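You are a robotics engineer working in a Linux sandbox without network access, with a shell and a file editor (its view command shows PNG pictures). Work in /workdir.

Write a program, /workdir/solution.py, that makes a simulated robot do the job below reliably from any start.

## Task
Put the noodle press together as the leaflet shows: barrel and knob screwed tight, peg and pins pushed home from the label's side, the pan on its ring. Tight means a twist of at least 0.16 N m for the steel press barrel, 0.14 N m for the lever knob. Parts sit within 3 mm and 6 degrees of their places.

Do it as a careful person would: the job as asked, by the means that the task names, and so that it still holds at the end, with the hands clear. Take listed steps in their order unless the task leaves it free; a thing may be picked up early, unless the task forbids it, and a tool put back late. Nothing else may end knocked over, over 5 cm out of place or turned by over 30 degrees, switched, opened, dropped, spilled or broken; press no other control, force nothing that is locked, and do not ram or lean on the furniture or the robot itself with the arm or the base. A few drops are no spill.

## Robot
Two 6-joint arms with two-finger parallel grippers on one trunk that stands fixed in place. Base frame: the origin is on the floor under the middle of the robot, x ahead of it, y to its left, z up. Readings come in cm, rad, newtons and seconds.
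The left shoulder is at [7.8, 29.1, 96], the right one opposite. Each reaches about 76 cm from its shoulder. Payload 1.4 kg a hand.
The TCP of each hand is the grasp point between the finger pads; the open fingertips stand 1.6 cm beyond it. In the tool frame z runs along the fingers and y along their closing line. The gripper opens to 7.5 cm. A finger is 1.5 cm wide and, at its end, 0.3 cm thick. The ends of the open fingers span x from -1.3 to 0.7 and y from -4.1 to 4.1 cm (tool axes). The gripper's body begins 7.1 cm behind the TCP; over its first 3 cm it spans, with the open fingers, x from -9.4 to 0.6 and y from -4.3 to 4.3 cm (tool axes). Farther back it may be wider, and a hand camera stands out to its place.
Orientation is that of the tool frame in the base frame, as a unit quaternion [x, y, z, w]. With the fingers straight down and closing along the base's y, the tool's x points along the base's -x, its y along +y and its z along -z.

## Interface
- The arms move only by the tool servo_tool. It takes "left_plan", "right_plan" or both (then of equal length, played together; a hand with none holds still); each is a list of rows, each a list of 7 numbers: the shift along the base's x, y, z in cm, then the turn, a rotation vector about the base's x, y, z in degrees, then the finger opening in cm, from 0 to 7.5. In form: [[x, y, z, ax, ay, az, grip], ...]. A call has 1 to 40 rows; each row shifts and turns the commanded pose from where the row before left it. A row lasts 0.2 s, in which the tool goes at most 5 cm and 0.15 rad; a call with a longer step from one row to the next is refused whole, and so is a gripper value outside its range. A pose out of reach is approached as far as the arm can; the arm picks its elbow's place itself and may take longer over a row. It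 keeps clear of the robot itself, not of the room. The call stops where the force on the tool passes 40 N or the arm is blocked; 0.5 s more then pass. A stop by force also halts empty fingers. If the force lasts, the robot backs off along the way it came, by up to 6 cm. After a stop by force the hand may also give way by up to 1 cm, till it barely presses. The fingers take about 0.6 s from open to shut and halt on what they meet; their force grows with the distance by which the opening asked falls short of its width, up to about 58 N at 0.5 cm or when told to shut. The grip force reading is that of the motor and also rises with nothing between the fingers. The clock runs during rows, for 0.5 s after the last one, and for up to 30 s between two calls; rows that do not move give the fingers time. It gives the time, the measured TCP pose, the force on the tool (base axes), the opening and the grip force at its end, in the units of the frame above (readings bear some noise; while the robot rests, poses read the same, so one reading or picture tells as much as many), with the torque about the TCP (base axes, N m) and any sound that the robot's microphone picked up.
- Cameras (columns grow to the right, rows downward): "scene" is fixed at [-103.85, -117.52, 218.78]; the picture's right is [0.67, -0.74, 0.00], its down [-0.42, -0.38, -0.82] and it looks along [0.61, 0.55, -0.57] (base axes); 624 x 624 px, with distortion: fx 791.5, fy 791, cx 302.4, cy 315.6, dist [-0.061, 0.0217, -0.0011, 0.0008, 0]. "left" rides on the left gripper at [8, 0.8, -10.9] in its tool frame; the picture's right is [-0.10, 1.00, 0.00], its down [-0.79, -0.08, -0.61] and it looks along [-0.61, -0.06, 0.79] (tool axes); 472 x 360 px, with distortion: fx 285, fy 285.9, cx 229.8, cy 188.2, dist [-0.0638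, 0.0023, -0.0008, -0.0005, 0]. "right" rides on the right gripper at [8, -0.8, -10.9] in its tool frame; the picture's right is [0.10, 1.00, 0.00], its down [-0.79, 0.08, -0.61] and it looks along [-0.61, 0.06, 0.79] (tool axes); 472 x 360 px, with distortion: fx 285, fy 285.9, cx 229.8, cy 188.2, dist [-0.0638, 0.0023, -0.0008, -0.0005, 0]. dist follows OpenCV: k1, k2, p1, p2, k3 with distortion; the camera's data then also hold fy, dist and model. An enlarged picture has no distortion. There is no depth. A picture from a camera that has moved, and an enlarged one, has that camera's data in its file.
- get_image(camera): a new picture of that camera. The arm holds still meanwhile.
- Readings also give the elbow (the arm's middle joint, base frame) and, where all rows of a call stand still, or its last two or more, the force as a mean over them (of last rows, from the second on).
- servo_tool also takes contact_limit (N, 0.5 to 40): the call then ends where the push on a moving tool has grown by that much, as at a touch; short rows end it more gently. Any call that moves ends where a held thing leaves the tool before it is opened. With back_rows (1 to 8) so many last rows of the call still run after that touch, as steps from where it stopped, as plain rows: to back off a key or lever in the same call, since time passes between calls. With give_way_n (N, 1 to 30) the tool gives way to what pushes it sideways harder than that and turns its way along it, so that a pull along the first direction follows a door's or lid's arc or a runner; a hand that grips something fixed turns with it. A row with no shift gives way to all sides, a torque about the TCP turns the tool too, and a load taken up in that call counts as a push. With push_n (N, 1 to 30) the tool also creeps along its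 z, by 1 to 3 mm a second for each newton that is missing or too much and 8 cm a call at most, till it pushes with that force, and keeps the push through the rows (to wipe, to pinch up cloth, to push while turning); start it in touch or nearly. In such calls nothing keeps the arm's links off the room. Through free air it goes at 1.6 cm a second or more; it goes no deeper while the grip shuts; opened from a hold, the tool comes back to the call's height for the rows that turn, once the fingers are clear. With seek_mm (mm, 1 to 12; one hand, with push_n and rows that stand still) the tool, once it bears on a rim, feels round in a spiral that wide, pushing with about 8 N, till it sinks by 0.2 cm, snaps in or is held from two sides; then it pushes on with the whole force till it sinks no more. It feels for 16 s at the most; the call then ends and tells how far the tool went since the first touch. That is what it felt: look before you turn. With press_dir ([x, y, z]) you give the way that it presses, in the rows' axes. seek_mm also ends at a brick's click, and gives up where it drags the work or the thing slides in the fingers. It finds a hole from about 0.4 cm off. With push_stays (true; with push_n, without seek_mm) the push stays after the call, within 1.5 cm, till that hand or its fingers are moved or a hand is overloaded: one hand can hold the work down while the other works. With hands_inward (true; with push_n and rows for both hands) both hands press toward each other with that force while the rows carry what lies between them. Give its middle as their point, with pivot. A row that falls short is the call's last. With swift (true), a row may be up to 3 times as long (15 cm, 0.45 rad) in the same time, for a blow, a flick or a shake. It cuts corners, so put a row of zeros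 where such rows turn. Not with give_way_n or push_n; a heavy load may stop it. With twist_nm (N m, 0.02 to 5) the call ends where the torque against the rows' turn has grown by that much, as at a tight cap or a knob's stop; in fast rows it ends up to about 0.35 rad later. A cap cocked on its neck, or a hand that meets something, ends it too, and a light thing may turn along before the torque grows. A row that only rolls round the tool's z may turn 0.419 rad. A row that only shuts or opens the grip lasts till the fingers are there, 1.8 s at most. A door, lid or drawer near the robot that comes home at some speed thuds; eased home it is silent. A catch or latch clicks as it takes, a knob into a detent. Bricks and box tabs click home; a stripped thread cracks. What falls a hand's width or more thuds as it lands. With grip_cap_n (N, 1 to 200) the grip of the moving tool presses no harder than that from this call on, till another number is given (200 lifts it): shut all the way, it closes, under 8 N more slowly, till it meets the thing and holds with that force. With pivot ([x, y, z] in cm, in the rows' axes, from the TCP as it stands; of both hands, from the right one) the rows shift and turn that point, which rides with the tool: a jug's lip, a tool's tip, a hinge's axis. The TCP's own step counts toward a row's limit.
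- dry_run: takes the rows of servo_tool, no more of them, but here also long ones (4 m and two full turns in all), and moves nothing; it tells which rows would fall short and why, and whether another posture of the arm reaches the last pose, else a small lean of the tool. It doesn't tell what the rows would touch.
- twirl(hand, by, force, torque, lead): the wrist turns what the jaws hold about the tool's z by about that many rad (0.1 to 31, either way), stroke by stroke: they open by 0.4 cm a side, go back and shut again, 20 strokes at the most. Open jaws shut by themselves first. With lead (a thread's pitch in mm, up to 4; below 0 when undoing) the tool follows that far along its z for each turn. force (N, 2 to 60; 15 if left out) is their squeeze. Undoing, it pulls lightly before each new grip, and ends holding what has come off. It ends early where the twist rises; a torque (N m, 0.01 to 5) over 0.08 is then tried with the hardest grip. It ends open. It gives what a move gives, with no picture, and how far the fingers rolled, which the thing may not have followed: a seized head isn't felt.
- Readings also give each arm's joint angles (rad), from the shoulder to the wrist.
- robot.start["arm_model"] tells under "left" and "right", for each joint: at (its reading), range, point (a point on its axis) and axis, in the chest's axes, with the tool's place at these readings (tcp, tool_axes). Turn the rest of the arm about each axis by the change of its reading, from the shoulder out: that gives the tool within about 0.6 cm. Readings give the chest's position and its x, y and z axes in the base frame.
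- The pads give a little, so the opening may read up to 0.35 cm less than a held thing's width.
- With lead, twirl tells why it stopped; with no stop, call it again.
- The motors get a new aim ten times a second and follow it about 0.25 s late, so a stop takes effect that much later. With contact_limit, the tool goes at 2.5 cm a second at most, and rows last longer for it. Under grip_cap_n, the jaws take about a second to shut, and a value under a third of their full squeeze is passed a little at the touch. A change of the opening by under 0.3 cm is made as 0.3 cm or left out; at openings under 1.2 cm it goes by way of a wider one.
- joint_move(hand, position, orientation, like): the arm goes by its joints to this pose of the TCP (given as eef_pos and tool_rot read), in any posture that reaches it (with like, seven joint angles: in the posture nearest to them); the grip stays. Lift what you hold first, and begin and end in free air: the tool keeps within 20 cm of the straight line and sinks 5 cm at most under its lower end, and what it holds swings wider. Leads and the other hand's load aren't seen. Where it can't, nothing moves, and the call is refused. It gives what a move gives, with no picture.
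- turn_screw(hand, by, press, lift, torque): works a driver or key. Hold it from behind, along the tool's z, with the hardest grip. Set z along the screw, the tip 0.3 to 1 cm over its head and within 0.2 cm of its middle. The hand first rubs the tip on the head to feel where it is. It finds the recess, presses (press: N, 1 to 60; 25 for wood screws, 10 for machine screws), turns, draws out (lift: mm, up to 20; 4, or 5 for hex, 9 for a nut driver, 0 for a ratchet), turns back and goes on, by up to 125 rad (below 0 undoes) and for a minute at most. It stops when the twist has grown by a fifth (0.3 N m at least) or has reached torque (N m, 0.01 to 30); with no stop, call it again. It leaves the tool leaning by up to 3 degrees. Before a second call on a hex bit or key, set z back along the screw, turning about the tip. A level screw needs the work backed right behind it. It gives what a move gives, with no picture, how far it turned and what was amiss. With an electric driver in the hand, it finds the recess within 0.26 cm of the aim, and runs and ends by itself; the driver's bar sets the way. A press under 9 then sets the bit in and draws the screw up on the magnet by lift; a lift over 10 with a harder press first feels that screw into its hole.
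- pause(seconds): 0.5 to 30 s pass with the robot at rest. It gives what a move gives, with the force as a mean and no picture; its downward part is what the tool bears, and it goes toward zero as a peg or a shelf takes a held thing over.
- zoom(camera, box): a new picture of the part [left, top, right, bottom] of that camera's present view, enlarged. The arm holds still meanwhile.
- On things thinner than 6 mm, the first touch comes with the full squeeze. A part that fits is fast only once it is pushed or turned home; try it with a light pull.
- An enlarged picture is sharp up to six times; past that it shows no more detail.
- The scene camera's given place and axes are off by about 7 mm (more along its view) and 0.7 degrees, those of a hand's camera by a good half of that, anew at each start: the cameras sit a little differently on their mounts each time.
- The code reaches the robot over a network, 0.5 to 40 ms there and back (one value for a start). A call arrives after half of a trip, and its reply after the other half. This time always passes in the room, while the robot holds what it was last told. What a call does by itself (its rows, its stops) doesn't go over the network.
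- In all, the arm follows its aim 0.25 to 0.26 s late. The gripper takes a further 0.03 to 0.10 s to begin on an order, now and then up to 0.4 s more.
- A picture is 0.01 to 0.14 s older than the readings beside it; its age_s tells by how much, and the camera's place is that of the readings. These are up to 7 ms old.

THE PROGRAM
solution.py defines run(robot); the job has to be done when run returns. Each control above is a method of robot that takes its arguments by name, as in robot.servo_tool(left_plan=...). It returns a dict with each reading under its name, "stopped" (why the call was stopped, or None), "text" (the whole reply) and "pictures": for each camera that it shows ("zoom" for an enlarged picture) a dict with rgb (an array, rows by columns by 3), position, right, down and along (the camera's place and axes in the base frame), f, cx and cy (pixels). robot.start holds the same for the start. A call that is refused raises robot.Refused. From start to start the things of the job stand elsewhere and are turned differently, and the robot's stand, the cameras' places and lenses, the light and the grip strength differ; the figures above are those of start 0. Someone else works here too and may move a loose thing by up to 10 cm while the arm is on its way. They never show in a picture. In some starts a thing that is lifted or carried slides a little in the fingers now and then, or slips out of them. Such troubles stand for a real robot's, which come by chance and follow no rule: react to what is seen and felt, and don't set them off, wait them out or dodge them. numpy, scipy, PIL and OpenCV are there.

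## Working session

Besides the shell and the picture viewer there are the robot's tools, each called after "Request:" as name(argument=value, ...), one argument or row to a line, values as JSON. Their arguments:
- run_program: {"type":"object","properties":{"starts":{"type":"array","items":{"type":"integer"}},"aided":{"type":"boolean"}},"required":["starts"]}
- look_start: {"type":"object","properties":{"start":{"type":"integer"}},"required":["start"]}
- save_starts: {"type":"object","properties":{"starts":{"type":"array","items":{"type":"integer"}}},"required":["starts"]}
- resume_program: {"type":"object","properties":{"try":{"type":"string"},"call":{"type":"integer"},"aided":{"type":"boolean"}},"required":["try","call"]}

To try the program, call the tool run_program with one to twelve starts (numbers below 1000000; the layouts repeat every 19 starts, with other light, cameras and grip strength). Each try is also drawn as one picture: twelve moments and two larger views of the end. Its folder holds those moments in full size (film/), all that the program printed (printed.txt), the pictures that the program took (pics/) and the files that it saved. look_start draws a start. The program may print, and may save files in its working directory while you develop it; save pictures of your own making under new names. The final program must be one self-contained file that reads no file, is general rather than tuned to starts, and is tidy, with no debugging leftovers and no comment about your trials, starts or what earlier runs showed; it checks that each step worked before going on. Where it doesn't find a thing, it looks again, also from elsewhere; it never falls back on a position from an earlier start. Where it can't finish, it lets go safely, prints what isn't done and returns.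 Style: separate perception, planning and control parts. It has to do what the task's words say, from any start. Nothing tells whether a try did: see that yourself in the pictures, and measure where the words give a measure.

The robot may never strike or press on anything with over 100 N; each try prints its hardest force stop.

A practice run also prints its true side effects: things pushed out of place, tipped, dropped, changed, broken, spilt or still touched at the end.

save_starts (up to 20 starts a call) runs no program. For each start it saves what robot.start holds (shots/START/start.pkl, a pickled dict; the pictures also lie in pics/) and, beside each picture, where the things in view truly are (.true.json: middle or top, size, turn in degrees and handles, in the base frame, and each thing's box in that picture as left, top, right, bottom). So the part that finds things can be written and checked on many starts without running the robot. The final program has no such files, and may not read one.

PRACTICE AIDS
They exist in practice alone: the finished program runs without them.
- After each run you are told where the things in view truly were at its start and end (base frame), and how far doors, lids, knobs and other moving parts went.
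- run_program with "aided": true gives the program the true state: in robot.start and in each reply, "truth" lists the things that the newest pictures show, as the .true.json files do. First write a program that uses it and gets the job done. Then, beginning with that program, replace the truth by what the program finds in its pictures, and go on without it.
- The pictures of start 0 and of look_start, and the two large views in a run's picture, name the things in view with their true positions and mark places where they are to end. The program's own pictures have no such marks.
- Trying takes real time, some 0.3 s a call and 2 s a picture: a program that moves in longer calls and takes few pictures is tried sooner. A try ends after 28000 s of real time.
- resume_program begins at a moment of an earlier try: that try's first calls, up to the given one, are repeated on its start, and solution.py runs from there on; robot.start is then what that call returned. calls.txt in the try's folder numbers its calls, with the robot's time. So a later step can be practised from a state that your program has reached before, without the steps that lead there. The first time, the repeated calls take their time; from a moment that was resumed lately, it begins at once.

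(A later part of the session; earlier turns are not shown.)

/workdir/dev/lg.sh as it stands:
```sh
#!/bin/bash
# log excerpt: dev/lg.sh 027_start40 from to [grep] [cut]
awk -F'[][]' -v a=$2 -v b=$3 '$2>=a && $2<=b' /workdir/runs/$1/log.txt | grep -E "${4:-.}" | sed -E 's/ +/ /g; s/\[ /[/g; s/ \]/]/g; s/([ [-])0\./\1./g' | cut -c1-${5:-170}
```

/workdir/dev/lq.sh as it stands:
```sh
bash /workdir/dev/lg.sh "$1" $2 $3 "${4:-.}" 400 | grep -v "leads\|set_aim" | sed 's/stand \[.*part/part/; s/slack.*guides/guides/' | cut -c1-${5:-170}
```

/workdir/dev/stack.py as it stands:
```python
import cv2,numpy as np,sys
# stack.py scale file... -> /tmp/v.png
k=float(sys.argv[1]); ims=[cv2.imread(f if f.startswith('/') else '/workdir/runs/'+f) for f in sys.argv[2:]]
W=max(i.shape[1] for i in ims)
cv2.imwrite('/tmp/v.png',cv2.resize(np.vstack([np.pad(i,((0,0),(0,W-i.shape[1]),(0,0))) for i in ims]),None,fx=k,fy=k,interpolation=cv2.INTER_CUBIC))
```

```bash
cd /workdir && bash dev/lq.sh 051_start143 1250 1330 | grep -E "inspect|TROUBLE|inserted" | cut -c1-150 | head -12; grep -n "def fit_jointly" -A32 src/c*.py | cut -d- -f3-; grep -n "def fit_held" -A24 src/c*.py | cut -d- -f3-; grep -n "^HELD_SPREAD" src/*.py; python3 dev/stack.py 1 051_start143/fit_1173_pin.jpg $(cd runs; ls 051_start143/fit_12[89]*_pin.jpg | tail -1)
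```

```text
[1263] inserted pivot pin True False short by 2.08
[1278] inserted pivot pin True False short by 2.25
[1306] inserted pivot pin True False short by 2.37
[1310] TROUBLE the pivot pin does not go in
[1320] inspect pivot pin .25 [-.23 -1.84 -.06] [-.73 -. .76]
[1323] inspect pivot pin .72 [.06 .03 -.01] [2.77 . -.11]
src/c1_vision.py:428:def fit_jointly(pictures, targets, bodies, also):
    """The best of the fits that begin with either hand's camera, as one view alone may mislead."""
    unknowns, tries = [b.error for b in targets] + list(also), []
    start = [u.value for u in unknowns]
    for lead in (None, *HANDS):
        assign(unknowns, start)
        found = fit(pictures, targets, bodies, also, lead=lead)
        tries.append((sum(quality * count / (count + 100) for quality, count in found.values()), found, [u.value for u in unknowns]))
    say("leads", [round(t[0], 2) for t in tries])
    _, found, values = max(tries, key=lambda t: t[0])
    assign(unknowns, values)
    return found
src/c2_finder.py:194:def fit_held(pictures, body, bodies):
    """Fit a part in the fingers, which may have slid down or swung; gives the fit's quality."""
    body.loosen(HELD_SPREAD)
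    held, down = body.pivot @ body.rest, -body.carrier.tool()[2, :3] * (1, 0, 1)
    droop = np.copysign(DEG, np.cross(apply(held, body.shape.middle), down)[1])
    guesses = [(d, 0) for d in (0, 0.8, 1.6, 2.4, 3.2)] + [*itertools.product((0, 0.8), (10, 20, 32)), (0, -8), (0, -18)]
    tries = []
    for slide, angle in guesses:
        body.put(np.eye(4), HELD_SPREAD, turn(Y, droop * angle) @ moved(held, slide * down), body.carrier)
        quality, count = fit(pictures, [body], bodies)[body]
        tries.append((quality * count / (count + 15) + 0.04 * (not tries), quality, body.local()))
    _, quality, best = max(tries, key=lambda t: t[0])
    body.put(np.eye(4), HELD_SPREAD, best, body.carrier)
    return quality


def rough_stands(pictures):
    """Poses of the stand by its colour alone, which needs no calibration, and each one end for end."""
    return [pose @ end for _, pose in Finder(pictures, []).candidates("stand", np.eye(4), 2) for end in turns(Z, 2)]


def adjust(pictures, bodies, inflate=2.0):
    """Fit bodies, arms and cameras to the pictures; gives the matches, picture by picture."""
    adjustment = Adjustment([b.error for b in bodies] + [u for p in pictures for u in p.unknowns])
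    matches = []
src/c2_finder.py:191:HELD_SPREAD = spread6((0.3, 0.06, 0.35), (0.8, 3.5, 0.8))ls: cannot access '051_start143/fit_12[89]*_pin.jpg': No such file or directory
```

View /tmp/v.png

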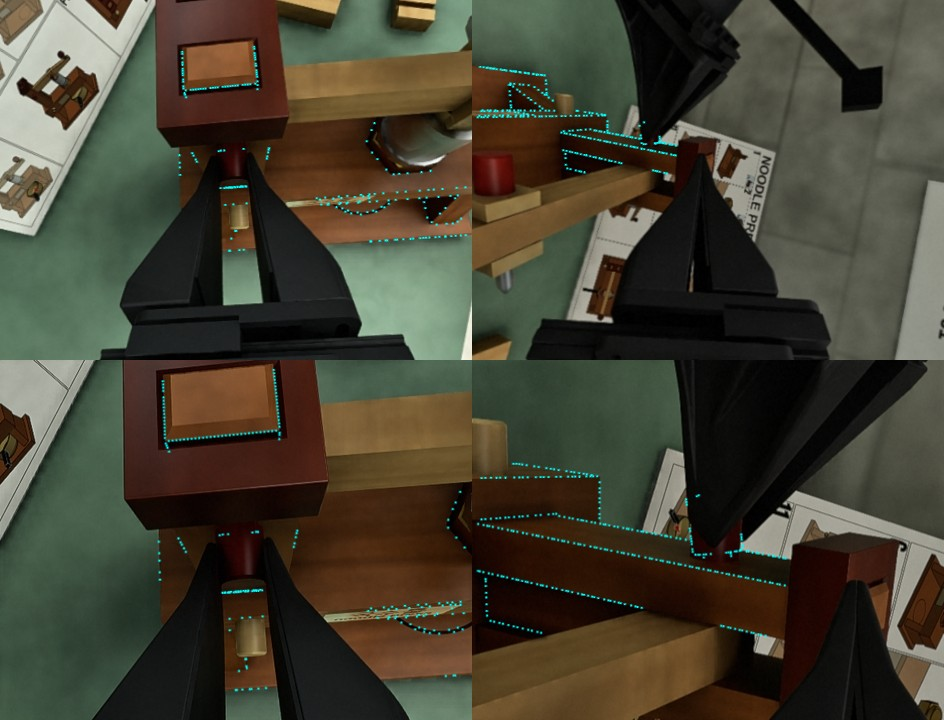

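```bash
cd /workdir && ls && wc -l src/*
```

```text
dev
pics
runs
shots
solution.py
src
start0
   305 src/a_geometry.py
   130 src/b_kinematics.py
   439 src/c1_vision.py
   243 src/c2_finder.py
    93 src/d_room.py
   784 src/e_plan.py
   264 src/f_control.py
   881 src/g_job.py
    15 src/h_main.py
  3154 total
```

```bash
cd /workdir && cat src/g_job.py
```

```text
# ======================================================================================
# The job
# ======================================================================================

WEIGHTS = {"die": 2.2, "barrel": 2.2, "pan": 1.5, "upright": 0.6, "lever": 0.6, "plunger": 0.5}
TIGHT = 0.38
GRIPPED = ("peg", "pin", "plunger")
FAINT = ("peg", "pin", "barrel")
# Ever firmer stirs on a rim: the push and the sway (N), and how near to its line (cm) the tip has to be.
STIRS = ((0.7, 1.2, 0.35), (4.0, 1.2, 0.13), (2.5, 2.8, 0.3), (7.0, 3.2, 0.15))
PLAY = {"upright": spread6(0.03, (0.6, 0.6, 0.5)), "plunger": spread6(0.04, (0.3, 0.3, 2.5)),
        "lever": spread6((0.15, 0.06, 0.04), (0.5, 0.2, 0.4))}
SEATED_SPREAD = {"peg": spread6((0.05, 0.8, 0.05), 0.5), "pin": spread6((0.08, 0.8, 0.08), 0.8),
                 "pan": spread6((0.3, 0.3, 0.02), (0.1, 0.1, 3))}


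def say(*words):
    print(*words)


class Job:
    def __init__(self, robot):
        self.rig, self.room = Rig(robot), Room()
        self.arms = self.rig.arms
        self.planner = Planner(self.room, self.arms)
        self.done, self.attempt, self.trouble = set(), 0, None
        self.sights, self.focus, self.fast = [], None, False

    # ---- moving about

    def go(self, arm, q):
        """Travel to some joint angles; the other arm makes way if it has to and carries nothing."""
        other = self.rig.other(arm)
        if not arm.held and arm.width > arm.grip + 0.5:
            wanted, arm.grip = arm.grip, arm.width
            if not self.planner.can_shut(arm, wanted):
                say("cannot shut", arm.hand)
                self.park(arm)
            self.rig.set_grip(arm, wanted)
        try:
            corners = self.planner.path(arm, q)
        except Stuck:
            if other.held or is_parked(other):
                raise
            self.rig.travel(other, self.planner.path(other, PARKED))
            corners = self.planner.path(arm, q)
        self.rig.travel(arm, corners)

    def park(self, arm):
        if not is_parked(arm):
            self.go(arm, parking(arm))

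    def rise(self, arm):
        """Bring the hand above all that may stand on the bench, by the way that it has most room on."""
        tool, lid = arm.tool(), Space(arm, self.room.unknown(), None, arm.width)
        if lid.gaps(arm.joints()) > 1.0:
            return
        known = self.planner.space(arm, arm.width, other=self.rig.other(arm).joints(), load=True, unseen=False)
        q = arm.joints() + self.planner.random.normal(size=(3000, 6)) * (0.15, 0.4, 0.4, 0.5, 0.3, 0.3)
        q = q[known.room(q) > 0.1]
        q = q[np.minimum(lid.gaps(q), known.gaps(q)) > 1.5]
        costs = norm((arm.calibration.forward(q) - tool)[:, :2, 3]) + 4 * norm(q - arm.joints())
        for goal in q[np.argsort(costs)[:40]]:
            gaps = known.gaps(straight(arm.joints(), goal))
            if gaps.min() > min(gaps[0] - 0.1, FREE):
                return self.rig.travel(arm, [arm.joints(), goal])
        self.rig.travel(arm, find_path(known, arm.joints(), q[costs.argmin()] if len(q) else parking(arm)))

    def begin_way(self, arm, way):
        """Go to the first pose of a way, with the other arm clear of all of it."""
        other, q = self.rig.other(arm), arm.calibration.inverse(way)
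        if np.isnan(q).any():
            raise Stuck("out of the %s arm's reach" % arm.hand)
        space = self.planner.space(arm, 7.5, self.room.bodies, other.joints(), load=True)
        if space.gaps(q, bench=False).min() < 2.0:
            self.park(other)
        self.go(arm, q[0])

    # ---- looking

    def survey(self, count, area=REACH_AREA):
        """Pictures of an area of the bench, taken from above all that may stand on it."""
        pictures = []
        for arm in self.arms.values():
            points = area[SIDE[arm.hand] * (area[:, 1] - 14) > -10 - 20 * (len(area) < 500)]
            if len(points) and not arm.held:
                self.park(self.rig.other(arm))
                arm.grip = 0.0
                for q in self.planner.survey(arm, at_height(points[::len(points) // 250 + 1], BENCH), count):
                    self.go(arm, q)
                    pictures.append(self.rig.picture(arm.hand))
        return pictures

    def study_stand(self, pose, count=6):
        """Pictures of the stand from many postures of each arm."""
        pictures = []
        for arm in list(self.arms.values())[::-1]:
            self.park(self.rig.other(arm))
            shun = []
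            for along in np.resize([-5.0, 0.0, 5.0], count):
                self.go(arm, self.planner.view(arm, apply(pose, [(along, 0, 10)]), (22, 45), shun[-2:], lowest=25, roam=True))
                pictures.append(self.rig.picture(arm.hand))
                shun.append(pictures[-1].pose()[:3, 2])
        return pictures

    def study_part(self, body):
        """Pictures and close-ups of a part from up to three sides, to tell how it lies."""
        arm = min(self.arms.values(), key=lambda a: norm(arm_base(a.hand) - body.middle()) + 100 * bool(a.held))
        pictures, near = [], 14 + body.shape.radius
        while len(pictures) < 6:
            shun = [p.pose()[:3, 2] for p in pictures[::2]]
            try:
                self.go(arm, self.planner.view(arm, body.middle()[None], (near, near + 22), shun, [body], lowest=30))
            except Halted:
                raise
            except Stuck:
                break
            pictures.append(self.rig.picture(arm.hand))
            pictures.append(self.rig.close_up(pictures[-1], body.middle(), 12 + 2 * body.shape.radius))
        return pictures

    def take_stock(self):
        """Calibrate the arms on the stand, then find the bench and all things on it."""
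        room = self.room
        for _ in range(3):
            overview = self.survey(9)
            guesses = rough_stands(overview)
            if not guesses:
                continue
            closer = self.study_stand(guesses[0])
            stand, agreement = calibrate(closer, rough_stands(closer) + guesses)
            say("calibrated", agreement)
            if agreement.min() > 0.4 and agreement.mean() > 0.58:
                break
        else:
            raise Stuck("the stand can't be made out")
        if any(m.count > 100 and m.quality < 0.3 for m in adjust(closer + overview, [stand])):
            say("survey anew")
            overview = self.survey(9)
        pictures = closer + overview
        room.stand, room.bodies = stand, [stand]
        room.map_bench(Finder(pictures, [stand]).bench())
        room.seek(pictures, upset=False)
        adjust(pictures, room.bodies)

    def search(self):
        """Look for missing things: first around their last places, then all over the bench."""
        room = self.room
        for count in (3, 4, 9, 9):
            if not room.missing or room.stand is None:
                return
            say("search", room.missing, count)
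            for arm in self.arms.values():
                self.rise(arm)
            area = REACH_AREA
            if room.last_seen and count < 9:
                area = area[norm(area[:, None] - np.array(room.last_seen)[:, :2]).min(1) < 5 * count]
            pictures = self.survey(count, area)
            room.check(pictures)
            for body in room.seek(pictures, upset=True):
                if body.kind not in FIXTURES:
                    closer = self.study_part(body)
                    room.lose(body)
                    room.seek(closer + pictures, upset=True)
            say("found", [(b.kind, place_of(b.pose()), b.pose()[2, 2].round(2)) for b in room.bodies[-2:]])
        if "stand" in room.missing:
            raise Stuck("can't find the stand")
        say("GIVEN UP", room.missing)
        room.missing, room.last_seen = [], []

    def refind(self, body, pictures, spread=0.6, angle=4.0):
        """Fit a thing on the bench anew; tells how far it was off, in cm."""
        before, fits = body.pose(), []
        for widen in (1, 2.5, 4):
            stand_on_bench(body, before, on_top(spread * widen, angle * widen, lean=0.5))
            quality, count = fit(pictures, [body], self.room.bodies)[body]
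            say("refind", body.kind, round(quality, 2), count, body.error.value[[0, 1, 2, 5]])
            fits.append((quality * (count > 25) - 0.025 * (widen - 1), body.pose()))
            if fits[-1][0] > 0.6:
                break
        quality, pose = max(fits, key=lambda f: f[0])
        off = norm(apply(pose, body.shape.skin) - apply(before, body.shape.skin)).max()
        stand_on_bench(body, pose, on_top(spread, angle))
        paint, _, counts = colour_agreement(pictures, body, self.room.bodies)
        say("paint", body.kind, paint, sum(counts), quality)
        needed = (0.42 if body.kind in FAINT else 0.5) - 0.012 * self.attempt + 0.25 * (paint < 0.12 and sum(counts) > 150)
        if off > 2.5 or quality < needed:
            stand_on_bench(body, before, on_top(spread, angle))
            self.room.lose(body)
        self.room.check(pictures)
        if self.room.missing:
            raise Stuck("the %s is not where it was" % self.room.missing[0])
        return off

    # ---- taking and putting down

    def close_on(self, transfer):
        """From before a thing, go in and shut the fingers on it.

        A hand that stays high may rest a finger on the bench or a neighbour, so it goes on with a narrower opening."""
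        arm, body = transfer.arm, transfer.body
        tool, before = body.pose() @ transfer.grasp, arm.grip
        self.rig.glide(arm, backed(tool, 2.5))
        in_free_air = arm.bias, arm.friction
        self.rig.glide(arm, tool, pace=0.8)
        is_blocked = pose_error(arm.tool(), tool)[:3] @ tool[:3, 2] > 1.1
        while arm.grip and not is_blocked:
            self.rig.settle(arm, tool, within=0.16, angle=2.0, along=0.13, tries=3)
            arm.bias, arm.friction = in_free_air
            self.rig.relax(arm)
            stays_high = (arm.tool() - tool)[2, 3] > 0.22 and arm.grip > transfer.width + 1.2
            say("closing", stays_high, pose_error(arm.tool(), tool)[:3])
            self.rig.set_grip(arm, transfer.width + 0.8 if stays_high else 0.0)
        say("grip", body.kind, arm.hand, arm.width, pose_error(arm.tool(), tool))
        if is_blocked or not max(transfer.width - 0.55, 0.3 * transfer.width) < arm.width < transfer.width + 0.3:
            self.rig.set_grip(arm, before)
            self.rig.glide(arm, backed(tool, 5.0))
            raise Stuck("missed the " + body.kind)

    def grip(self, transfer):
        arm, body = transfer.arm, transfer.body
        arm.grip, needed = opening(transfer.width), min(self.planner.clearance(transfer) - 0.3, 0.4)
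        self.begin_way(arm, bench_ways(body.pose() @ transfer.grasp)[:3])
        if self.refind(body, [self.rig.picture(arm.hand)]) > 1.5 or not self.planner.clearance(transfer) > needed:
            raise Stuck("the %s has moved" % body.kind)
        try:
            self.close_on(transfer)
        except Stuck:
            self.room.lose(body)
            raise

    def take_up(self, transfer):
        arm, body = transfer.arm, transfer.body
        off = untwist(inv(arm.tool()) @ body.pose() @ transfer.grasp) * ALONG_PADS
        body.put(twist(off), HELD_SPREAD, inv(transfer.grasp), arm)
        arm.held, arm.weight, arm.held_width = body, WEIGHTS.get(body.kind, 0.2), transfer.width

    def pick(self, transfer):
        self.grip(transfer)
        self.take_up(transfer)
        self.rig.glide(transfer.arm, moved(transfer.arm.tool(), 3.5 * Z), pace=0.9)

    def check_hold(self, arm, pictures):
        """See how the part sits in the fingers; tells how far it has slid, in cm."""
        body = arm.held
        before = body.local()
        quality = fit_held(pictures, body, self.room.bodies)
        slid = norm(apply(body.local(), body.shape.skin) - apply(before, body.shape.skin)).max()
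        say("hold" if slid < 0.7 else "SLID", body.kind, quality, slid, untwist(body.local() @ inv(before)), "down", -arm.tool()[2, :3])
        return slid

    def let_go(self, arm, room=2.2, back=5.5):
        arm.held = None
        self.rig.relax(arm)
        self.rig.set_grip(arm, min(arm.width + room, 7.5))
        self.rig.glide(arm, backed(arm.tool(), back))

    def put_down(self, arm, spot):
        body = arm.held
        self.begin_way(arm, bench_ways(spot @ inv(body.local()))[::-1])
        self.check_hold(arm, [self.rig.picture(arm.hand)])
        tool, foot = spot @ inv(body.local()), apply(body.local(), np.zeros(3))
        self.rig.glide(arm, moved(tool, 0.6 * Z))
        self.rig.settle(arm, moved(tool, 0.6 * Z), foot, within=0.4, angle=0.8, along=0.2, tries=3)
        self.rig.glide(arm, moved(arm.tool(), (tool[2, 3] - arm.tool()[2, 3] - 0.25) * Z), pace=0.3, free=False)
        stand_on_bench(body, moved(spot, np.r_[(arm.tool() - tool)[:2, 3], 0]), on_top(0.3, 3))
        self.let_go(arm)
        self.refind(body, [self.rig.picture(arm.hand)])

    def put_away(self, arm):
        body = arm.held
        if body is None:
            return
        for rest in rest_poses(body.kind):
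            transfer = self.planner.relay(body, rest, self.next_step(body), place_of(self.room.stand.pose())[None])
            if transfer:
                return self.put_down(arm, transfer.spot)
        raise Stuck("no place for the " + body.kind)

    def hand_over(self, give, take):
        """Right an upset part by passing it from one hand to the other."""
        giver, taker, body = give.arm, take.arm, give.body
        self.pick(give)
        self.park(taker)
        self.go(giver, giver.calibration.inverse(give.spot @ give.grasp))
        self.check_hold(giver, [self.rig.picture(giver.hand)])
        taker.grip = opening(take.width)
        self.go(taker, taker.calibration.inverse(backed(body.pose() @ take.grasp, 5.5)))
        if self.check_hold(giver, [self.rig.picture(hand) for hand in HANDS]) < 1.2:
            self.close_on(take)
            self.take_up(take)
            self.let_go(giver, 1.2)
        holder = body.carrier
        self.park(self.rig.other(holder))
        self.put_away(holder)

    def next_step(self, body):
        return next(s for s in STEPS if s.kind == body.kind and s.name not in self.room.seated)

    def pull_nearer(self, body, arm, way, touch):
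        arm.grip = 0.0
        self.begin_way(arm, way)
        before = body.middle()
        if self.refind(body, [self.rig.picture(arm.hand)]) > 1.5:
            raise Stuck("the %s has moved" % body.kind)
        way = moved(way, body.middle() - before)
        pull = (way[3] - way[1])[:3, 3]
        self.rig.glide(arm, moved(way[1], 0.6 * Z), pace=0.8)
        self.rig.settle(arm, moved(way[1], 0.6 * Z), touch, within=0.25, angle=3.0, along=0.3, tries=3)
        for tool, force in ((way[1], -3.5 * Z), (way[3], -3.5 * Z + 1.5 * unit(pull))):
            self.rig.press({arm: (self.rig.line(arm, [moved(tool, -0.2 * Z)], 0.6), arm.wrench(force, touch))})
< truncated lines 314-604 >
...orce > 3)
                say("drive", force, balance, "at", in_stand(self, -miss), in_stand(self, pose_error(goal, arm.tool())[3:]) / DEG, "F", in_stand(self, arm.force),
                    "back", in_stand(self, pose_error(tool, other.tool(), touch)[:3]), "F", in_stand(self, other.force))
                balance = np.clip(balance + 4 * (yielded - np.clip(yielded, -0.35, 0.15)) * (force > 0), -3, 5)
                stalled = before - short < 0.2
                if stalled and force >= (np.clip(1.6 * body.drag + 2, 12, 30) if short < 0.25 else 30):
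                    break
                if norm(np.cross(miss, inward)) > 0.8 or yielded > 1.2:
                    break
                force, body.drag = force + 2.0 * stalled, force if short > 0.5 else body.drag
        finally:
            self.rig.relax(arm, other)
            self.rig.glide(other, moved(other.tool(), 4.0 * inward), free=False)
        self.look_anew(arm, step, step.seat[:3, 3] - 0.3 * step.inward)
        return self.shortfall(arm, step) < 0.17

    def is_caught(self, arm):
        """Whether the held part withstands being lifted off its thread and led to either side."""
        places, along, lift = [], self.room.stand.pose()[:3, 0], 0.5 * Z
        self.rig.relax(arm)
        tool = arm.tool()
        for offset in (lift, lift + 0.9 * along, lift - 0.9 * along, lift, 0.3 * lift):
            self.rig.glide(arm, moved(tool, offset), pace=0.5, free=False)
            places.append(arm.tool()[:3, 3] @ along)
            say("shove", in_stand(self, (arm.tool() - tool)[:3, 3]))
        say("caught?", places[1] - places[2])
        return places[1] - places[2] < 0.9

    def screw(self, arm, step):
        """Turn the part on stroke by stroke till it withstands the tightening torque; tells whether the thread took.

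        The torque swings the lever through its play, so the last grip closes across the press and draws it back."""
        body, goal, stand = arm.held, self.way(arm, step)[0][-1], self.room.stand.pose()
        seat, grasp, down = goal @ body.local(), inv(body.local()), np.r_[-3 * Z, 0, 0, 0]
        self.park(self.rig.other(arm))
        back, on = self.planner.roll_range(arm, goal, arm.held_width + 1.6, [body])
        crosswise = max(np.linspace(back, max(on - 0.5, back), 20),
                        key=lambda angle: abs((seat @ turn(Z, -angle) @ grasp)[:3, 1] @ stand[:3, 1]))
        say("range", back, on, crosswise)

        def rolled():
            return wrap(yaw_of(goal) - yaw_of(arm.tool()) - (back + on) / 2) + (back + on) / 2

        def arc(start, end, pace, height):
            angles = np.linspace(start, end, int(abs(end - start) / pace) + 2)
            return arm.calibration.inverse(np.array([moved(seat @ turn(Z, -a) @ grasp, height * Z) for a in angles]))

        def stroke(angles, **stops):
            """Turn on through some angles; tells whether the torque has come."""
            height = max((arm.tool() - goal)[2, 3], 0)
            for start, end in zip(angles, angles[1:]):
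                self.rig.press({arm: (arc(start, end, 0.05, height)[1:], down)}, **stops)
                say('stroke at', pose_error(goal, arm.tool())[:3], 'roll %.3f' % rolled(), 'F', arm.force, 'T', arm.torque, 'w', arm.width)
                if norm((arm.tool() - goal)[:2, 3]) > 1.0:
                    raise Stuck("the fingers walk off")
                if arm.torque[2] > TIGHT:
                    return True
            return False

        def resists():
            """Turn on as far as the wrist goes; where the robot stops for torque, try again slowly."""
            for _ in range(8):
                if rolled() > on - 0.15 or stroke(rolled() + 0.04 * np.arange(4)):
                    break
                if arm.torque[2] < 0.6 * TIGHT:
                    with contextlib.suppress(Halted):
                        stroke(np.linspace(rolled(), on, 2 + int((on - rolled()) / 1.9)), twist_nm=0.2)
            return arm.torque[2] > TIGHT or rolled() < on - 0.15

        def regrip(angle):
            self.rig.relax(arm)
            self.rig.set_grip(arm, arm.held_width + 1.6)
            self.rig.follow({arm: arc(rolled(), angle, 0.12, 0.3)}, free=False)
            self.rig.set_aim(arm, arm.aim)
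            self.rig.set_grip(arm, 0.0)
            if not arm.holds():
                raise Stuck("the %s has left the fingers" % body.kind)

        arm.weight = 0.0
        for count in range(int(60 / max(on - back, 1.0))):
            tightens = resists()
            sunk = (arm.tool() - goal)[2, 3] < (-0.3 if self.fast else 0.15)
            if not count and (sunk or not self.is_caught(arm)):
                return False
            self.fast = True
            if tightens:
                regrip(crosswise)
                if stroke(rolled() + 0.035 * np.arange(8)):
                    self.rig.relax(arm)
                    centred = moved(seat @ turn(Z, -rolled()) @ grasp, -stand[:3, :3] @ self.guidance(step))
                    say("to centre", in_stand(self, pose_error(centred, arm.tool())[:3]))
                    centred[2, 3] = arm.tool()[2, 3]
                    self.rig.settle(arm, centred, within=0.08, angle=3.0, along=0.4, spin=20.0, tries=5)
                    self.rig.press({arm: (np.tile(arm.joints(), (2, 1)), 2 * down)})
                    say("centred", in_stand(self, pose_error(centred, arm.tool())[:3]), arm.torque)
                    return True
            regrip(back)
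        raise Stuck("the %s does not tighten" % body.kind)

    def look_anew(self, arm, step, point=None):
        """After a touch, measure the held part afresh and from a new side."""
        self.watch(arm, step, point)
        self.sights = []
        self.look(arm, self.rig.other(arm))
        if point is None and self.check_hold(arm, self.sights) > 1.2:
            raise Stuck("the %s has shifted in the fingers" % step.kind)
        self.measure(arm, step, arm.held, HELD_SPREAD)

    def enter(self, arm, step):
        """Take the held part through one stage of its way, with new aims as long as it stays on the rim."""
        finish = self.screw if step.kind in SCREWED else self.drive if step.kind in DRIVEN else self.push_in
        for attempt in range(8):
            inward = self.inward(step)
            if not self.fast:
                self.aim(arm, step, np.cross(inward, self.planner.random.normal(size=3)) * 0.015 * attempt)
            passed = self.fast or self.feel_in(arm, step)
            home = passed and finish(arm, step)
            say("inserted", step.name, passed, home, "short by", self.shortfall(arm, step))
            self.fast = passed and step.kind in GRIPPED and self.shortfall(arm, step) < step.depth - 1.2
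            if home or self.fast and attempt > 1 and self.shortfall(arm, step) < 1.2:
                return
            if not self.fast:
                self.rig.relax(arm)
                out = step.depth + step.hover + 0.2 - self.shortfall(arm, step)
                self.rig.glide(arm, moved(arm.tool(), -out * inward), pace=0.4, free=False)
                if step.kind in SCREWED:
                    self.line_up(arm, step)
                else:
                    self.look_anew(arm, step)
        raise Stuck("the %s does not go in" % step.name)

    def set_on(self, arm, step):
        """Lower a part that only rests on its place, with a look at each height; one that is down is just slid."""
        is_down = norm(pose_error(arm.tool(), self.way(arm, step)[0][-1])[:3]) < 1.5
        for height in (0.0,) if is_down else (0.7, 0.2, 0.0):
            (*_, goal), tip = self.way(arm, step)
            self.rig.glide(arm, moved(goal, height * Z), pace=0.6, free=height > 0)
            self.rig.settle(arm, moved(goal, height * Z), tip, within=0.06 + 0.2 * height, angle=1.3, along=0.2)
            say("set on", height, in_stand(self, pose_error(goal, arm.tool(), tip)[:3]))
            if height:
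                self.look(arm, self.rig.other(arm))
                self.measure(arm, step, arm.held, 0.5 * HELD_SPREAD)

    def insert(self, arm, step):
        """Take the held part to its seat and let go. On trouble, draw it out again unless it is fast."""
        try:
            if len(step.stages) > 1 and self.shortfall(arm, step.stages[0]) > 0.3:
                self.enter(arm, step.stages[0])
                self.watch(arm, step)
            (self.set_on if step.kind == "pan" else self.enter)(arm, step)
        except (Stuck, self.rig.robot.Refused):
            self.rig.relax(*self.arms.values())
            if arm.held is None:
                raise
            if arm.holds() and not self.fast and (step.kind not in GRIPPED or self.shortfall(arm, step) > step.depth - 1.5):
                self.rig.glide(arm, *self.room.stand.pose() @ step.route[1::-1] @ inv(arm.held.local()), free=False)
            else:
                self.release(arm, step)
            raise
        self.release(arm, step)

    def release(self, arm, step):
        short = np.clip(self.shortfall(arm, step), 0, step.depth) * (step.kind not in SCREWED)
        arm.held.put(moved(step.seat, -short * step.inward), spread6(0.3, 3), carrier=self.room.stand)
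        self.room.seated[step.name] = arm.held
        self.let_go(arm, step.opening, 4.0)

    def inspect(self, arm, step):
        """Look at a part in the press, if need be from several sides; gives how far it is off its seat, in cm.

        What a peg or pin stands proud counts twice, as it may work further out."""
        body, looks, in_view, self.sights = self.room.seated[step.name], [], False, []
        believed = body.local()
        for attempt in range(3):
            if attempt or step.kind in SCREWED + DRIVEN + ("pan",):
                self.watch(arm, step, apply(believed, np.zeros(3) if step.kind in DRIVEN else body.shape.middle))
            body.put(believed, SEATED_SPREAD.get(step.kind, spread6(0.3, 3)), carrier=self.room.stand)
            self.look(*[self.rig.other(arm)] if attempt else self.arms.values())
            quality, count = self.measure(arm, step, body, body.error.spread * (1 + (in_view and not looks)))
            in_view = in_view or count > 25
            turned = untwist(inv(step.seat) @ body.local())[3:] * (1, step.kind not in DRIVEN, step.kind not in SCREWED)
            middle = apply(body.local(), step.middle) - apply(step.seat, step.middle)
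            say("inspect", step.name, quality, middle, turned / DEG)
            if quality > 0.35:
                proud = -2 * (middle @ step.inward) * (step.kind in DRIVEN)
                looks.append((max(norm(middle), proud, norm(turned) / (18 * DEG)), body.local()))
                if looks[-1][0] < step.tolerance or len(looks) == 2:
                    break
        if not looks:
            if in_view:
                self.room.lose(self.room.seated.pop(step.name))
            raise Stuck("the %s is not seen in the press" % step.name)
        off, pose = min(looks, key=lambda look: look[0])
        body.put(pose, spread6(0.1, 1), carrier=self.room.stand)
        return off

    def retake(self, step):
        """Grip a part again that is in the press."""
        body = self.room.seated[step.name]
        transfer = self.planner.mending(body, step)
        arm = transfer.arm
        arm.grip = transfer.width + step.opening
        self.begin_way(arm, backed(body.pose() @ transfer.grasp, 4.0)[None])
        self.watch(arm, step, apply(body.local(), body.shape.middle))
        self.inspect(arm, step)
        self.close_on(transfer)
        self.take_up(transfer)
        del self.room.seated[step.name]
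        return arm

    def confirm(self, arm, step, tolerance):
        """Count a step as done only if its part is seen on its seat."""
        self.done.discard(step.name)
        if self.inspect(arm, step) > tolerance:
            raise Stuck("the %s is off its seat" % step.name)
        self.room.seated[step.name].put(step.seat, PLAY.get(step.kind, spread6(0.04, 0.3)), carrier=self.room.stand)
        self.done.add(step.name)

    def install(self, step):
        """One try at a step. A part that is left off its seat is taken again on the next; one that is done is looked at."""
        if step.name in self.done:
            self.sights = []
            self.watch(self.arms["right"], step, step.seat[:3, 3] - 0.5 * step.inward)
            return self.confirm(self.arms["left"], step, step.tolerance)
        mending = step.name in self.room.seated
        if mending:
            arm = self.retake(step)
        else:
            arm = next((a for a in self.arms.values() if a.held), None)
            wants_new_grasp = self.attempt % 3 == 2
            if arm and (arm.held.kind != step.kind or wants_new_grasp):
                self.put_away(arm)
            arm = arm if arm and arm.held else self.fetch(step)
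            self.line_up(arm, step)
        self.fast = mending and (step.kind in GRIPPED and self.shortfall(arm, step) < step.depth - 0.7 or step.kind in SCREWED)
        self.insert(arm, step)
        self.confirm(arm, step, step.tolerance + 0.05 * mending * self.attempt)

    # ---- the whole job

    def recover(self):
        """Press on nothing any more, notice what has left the fingers, and free what they have shut on unawares.

        A halt for which no slip accounts may have shifted the stand."""
        self.rig.relax(*self.arms.values())
        emptied = [arm for arm in self.arms.values() if arm.held and not arm.holds()]
        for arm in emptied:
            self.room.lose(arm.held)
            arm.held = None
        if isinstance(self.trouble, Halted) and not emptied and self.room.stand:
            self.room.lose(self.room.stand)
        for arm in self.arms.values():
            if not arm.held and arm.width > arm.grip + 0.5:
                self.let_go(arm, 1.0, 3.0)
        self.trouble = None

    def persist(self, action, *arguments, tries=10):
        """Try something again and again, slower and less choosy, and find what has gone missing in between."""
        for attempt in range(tries):
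            self.attempt, self.planner.unrest, self.rig.speed = attempt, 0.5 * attempt, 0.6 if attempt else 1.0
            try:
                if self.trouble:
                    self.recover()
                self.search()
                return action(*arguments)
            except (Stuck, self.rig.robot.Refused) as trouble:
                say("TROUBLE", trouble)
                self.trouble = trouble
        raise self.trouble

    def stand_back(self):
        """Put down what is still held, and take both hands away from the work."""
        for action, arm in itertools.product((self.put_away, self.park), self.arms.values()):
            for _ in range(2):
                with contextlib.suppress(Stuck, self.rig.robot.Refused):
                    self.persist(action, arm, tries=2)
                    break
                self.room.missing.clear()
```

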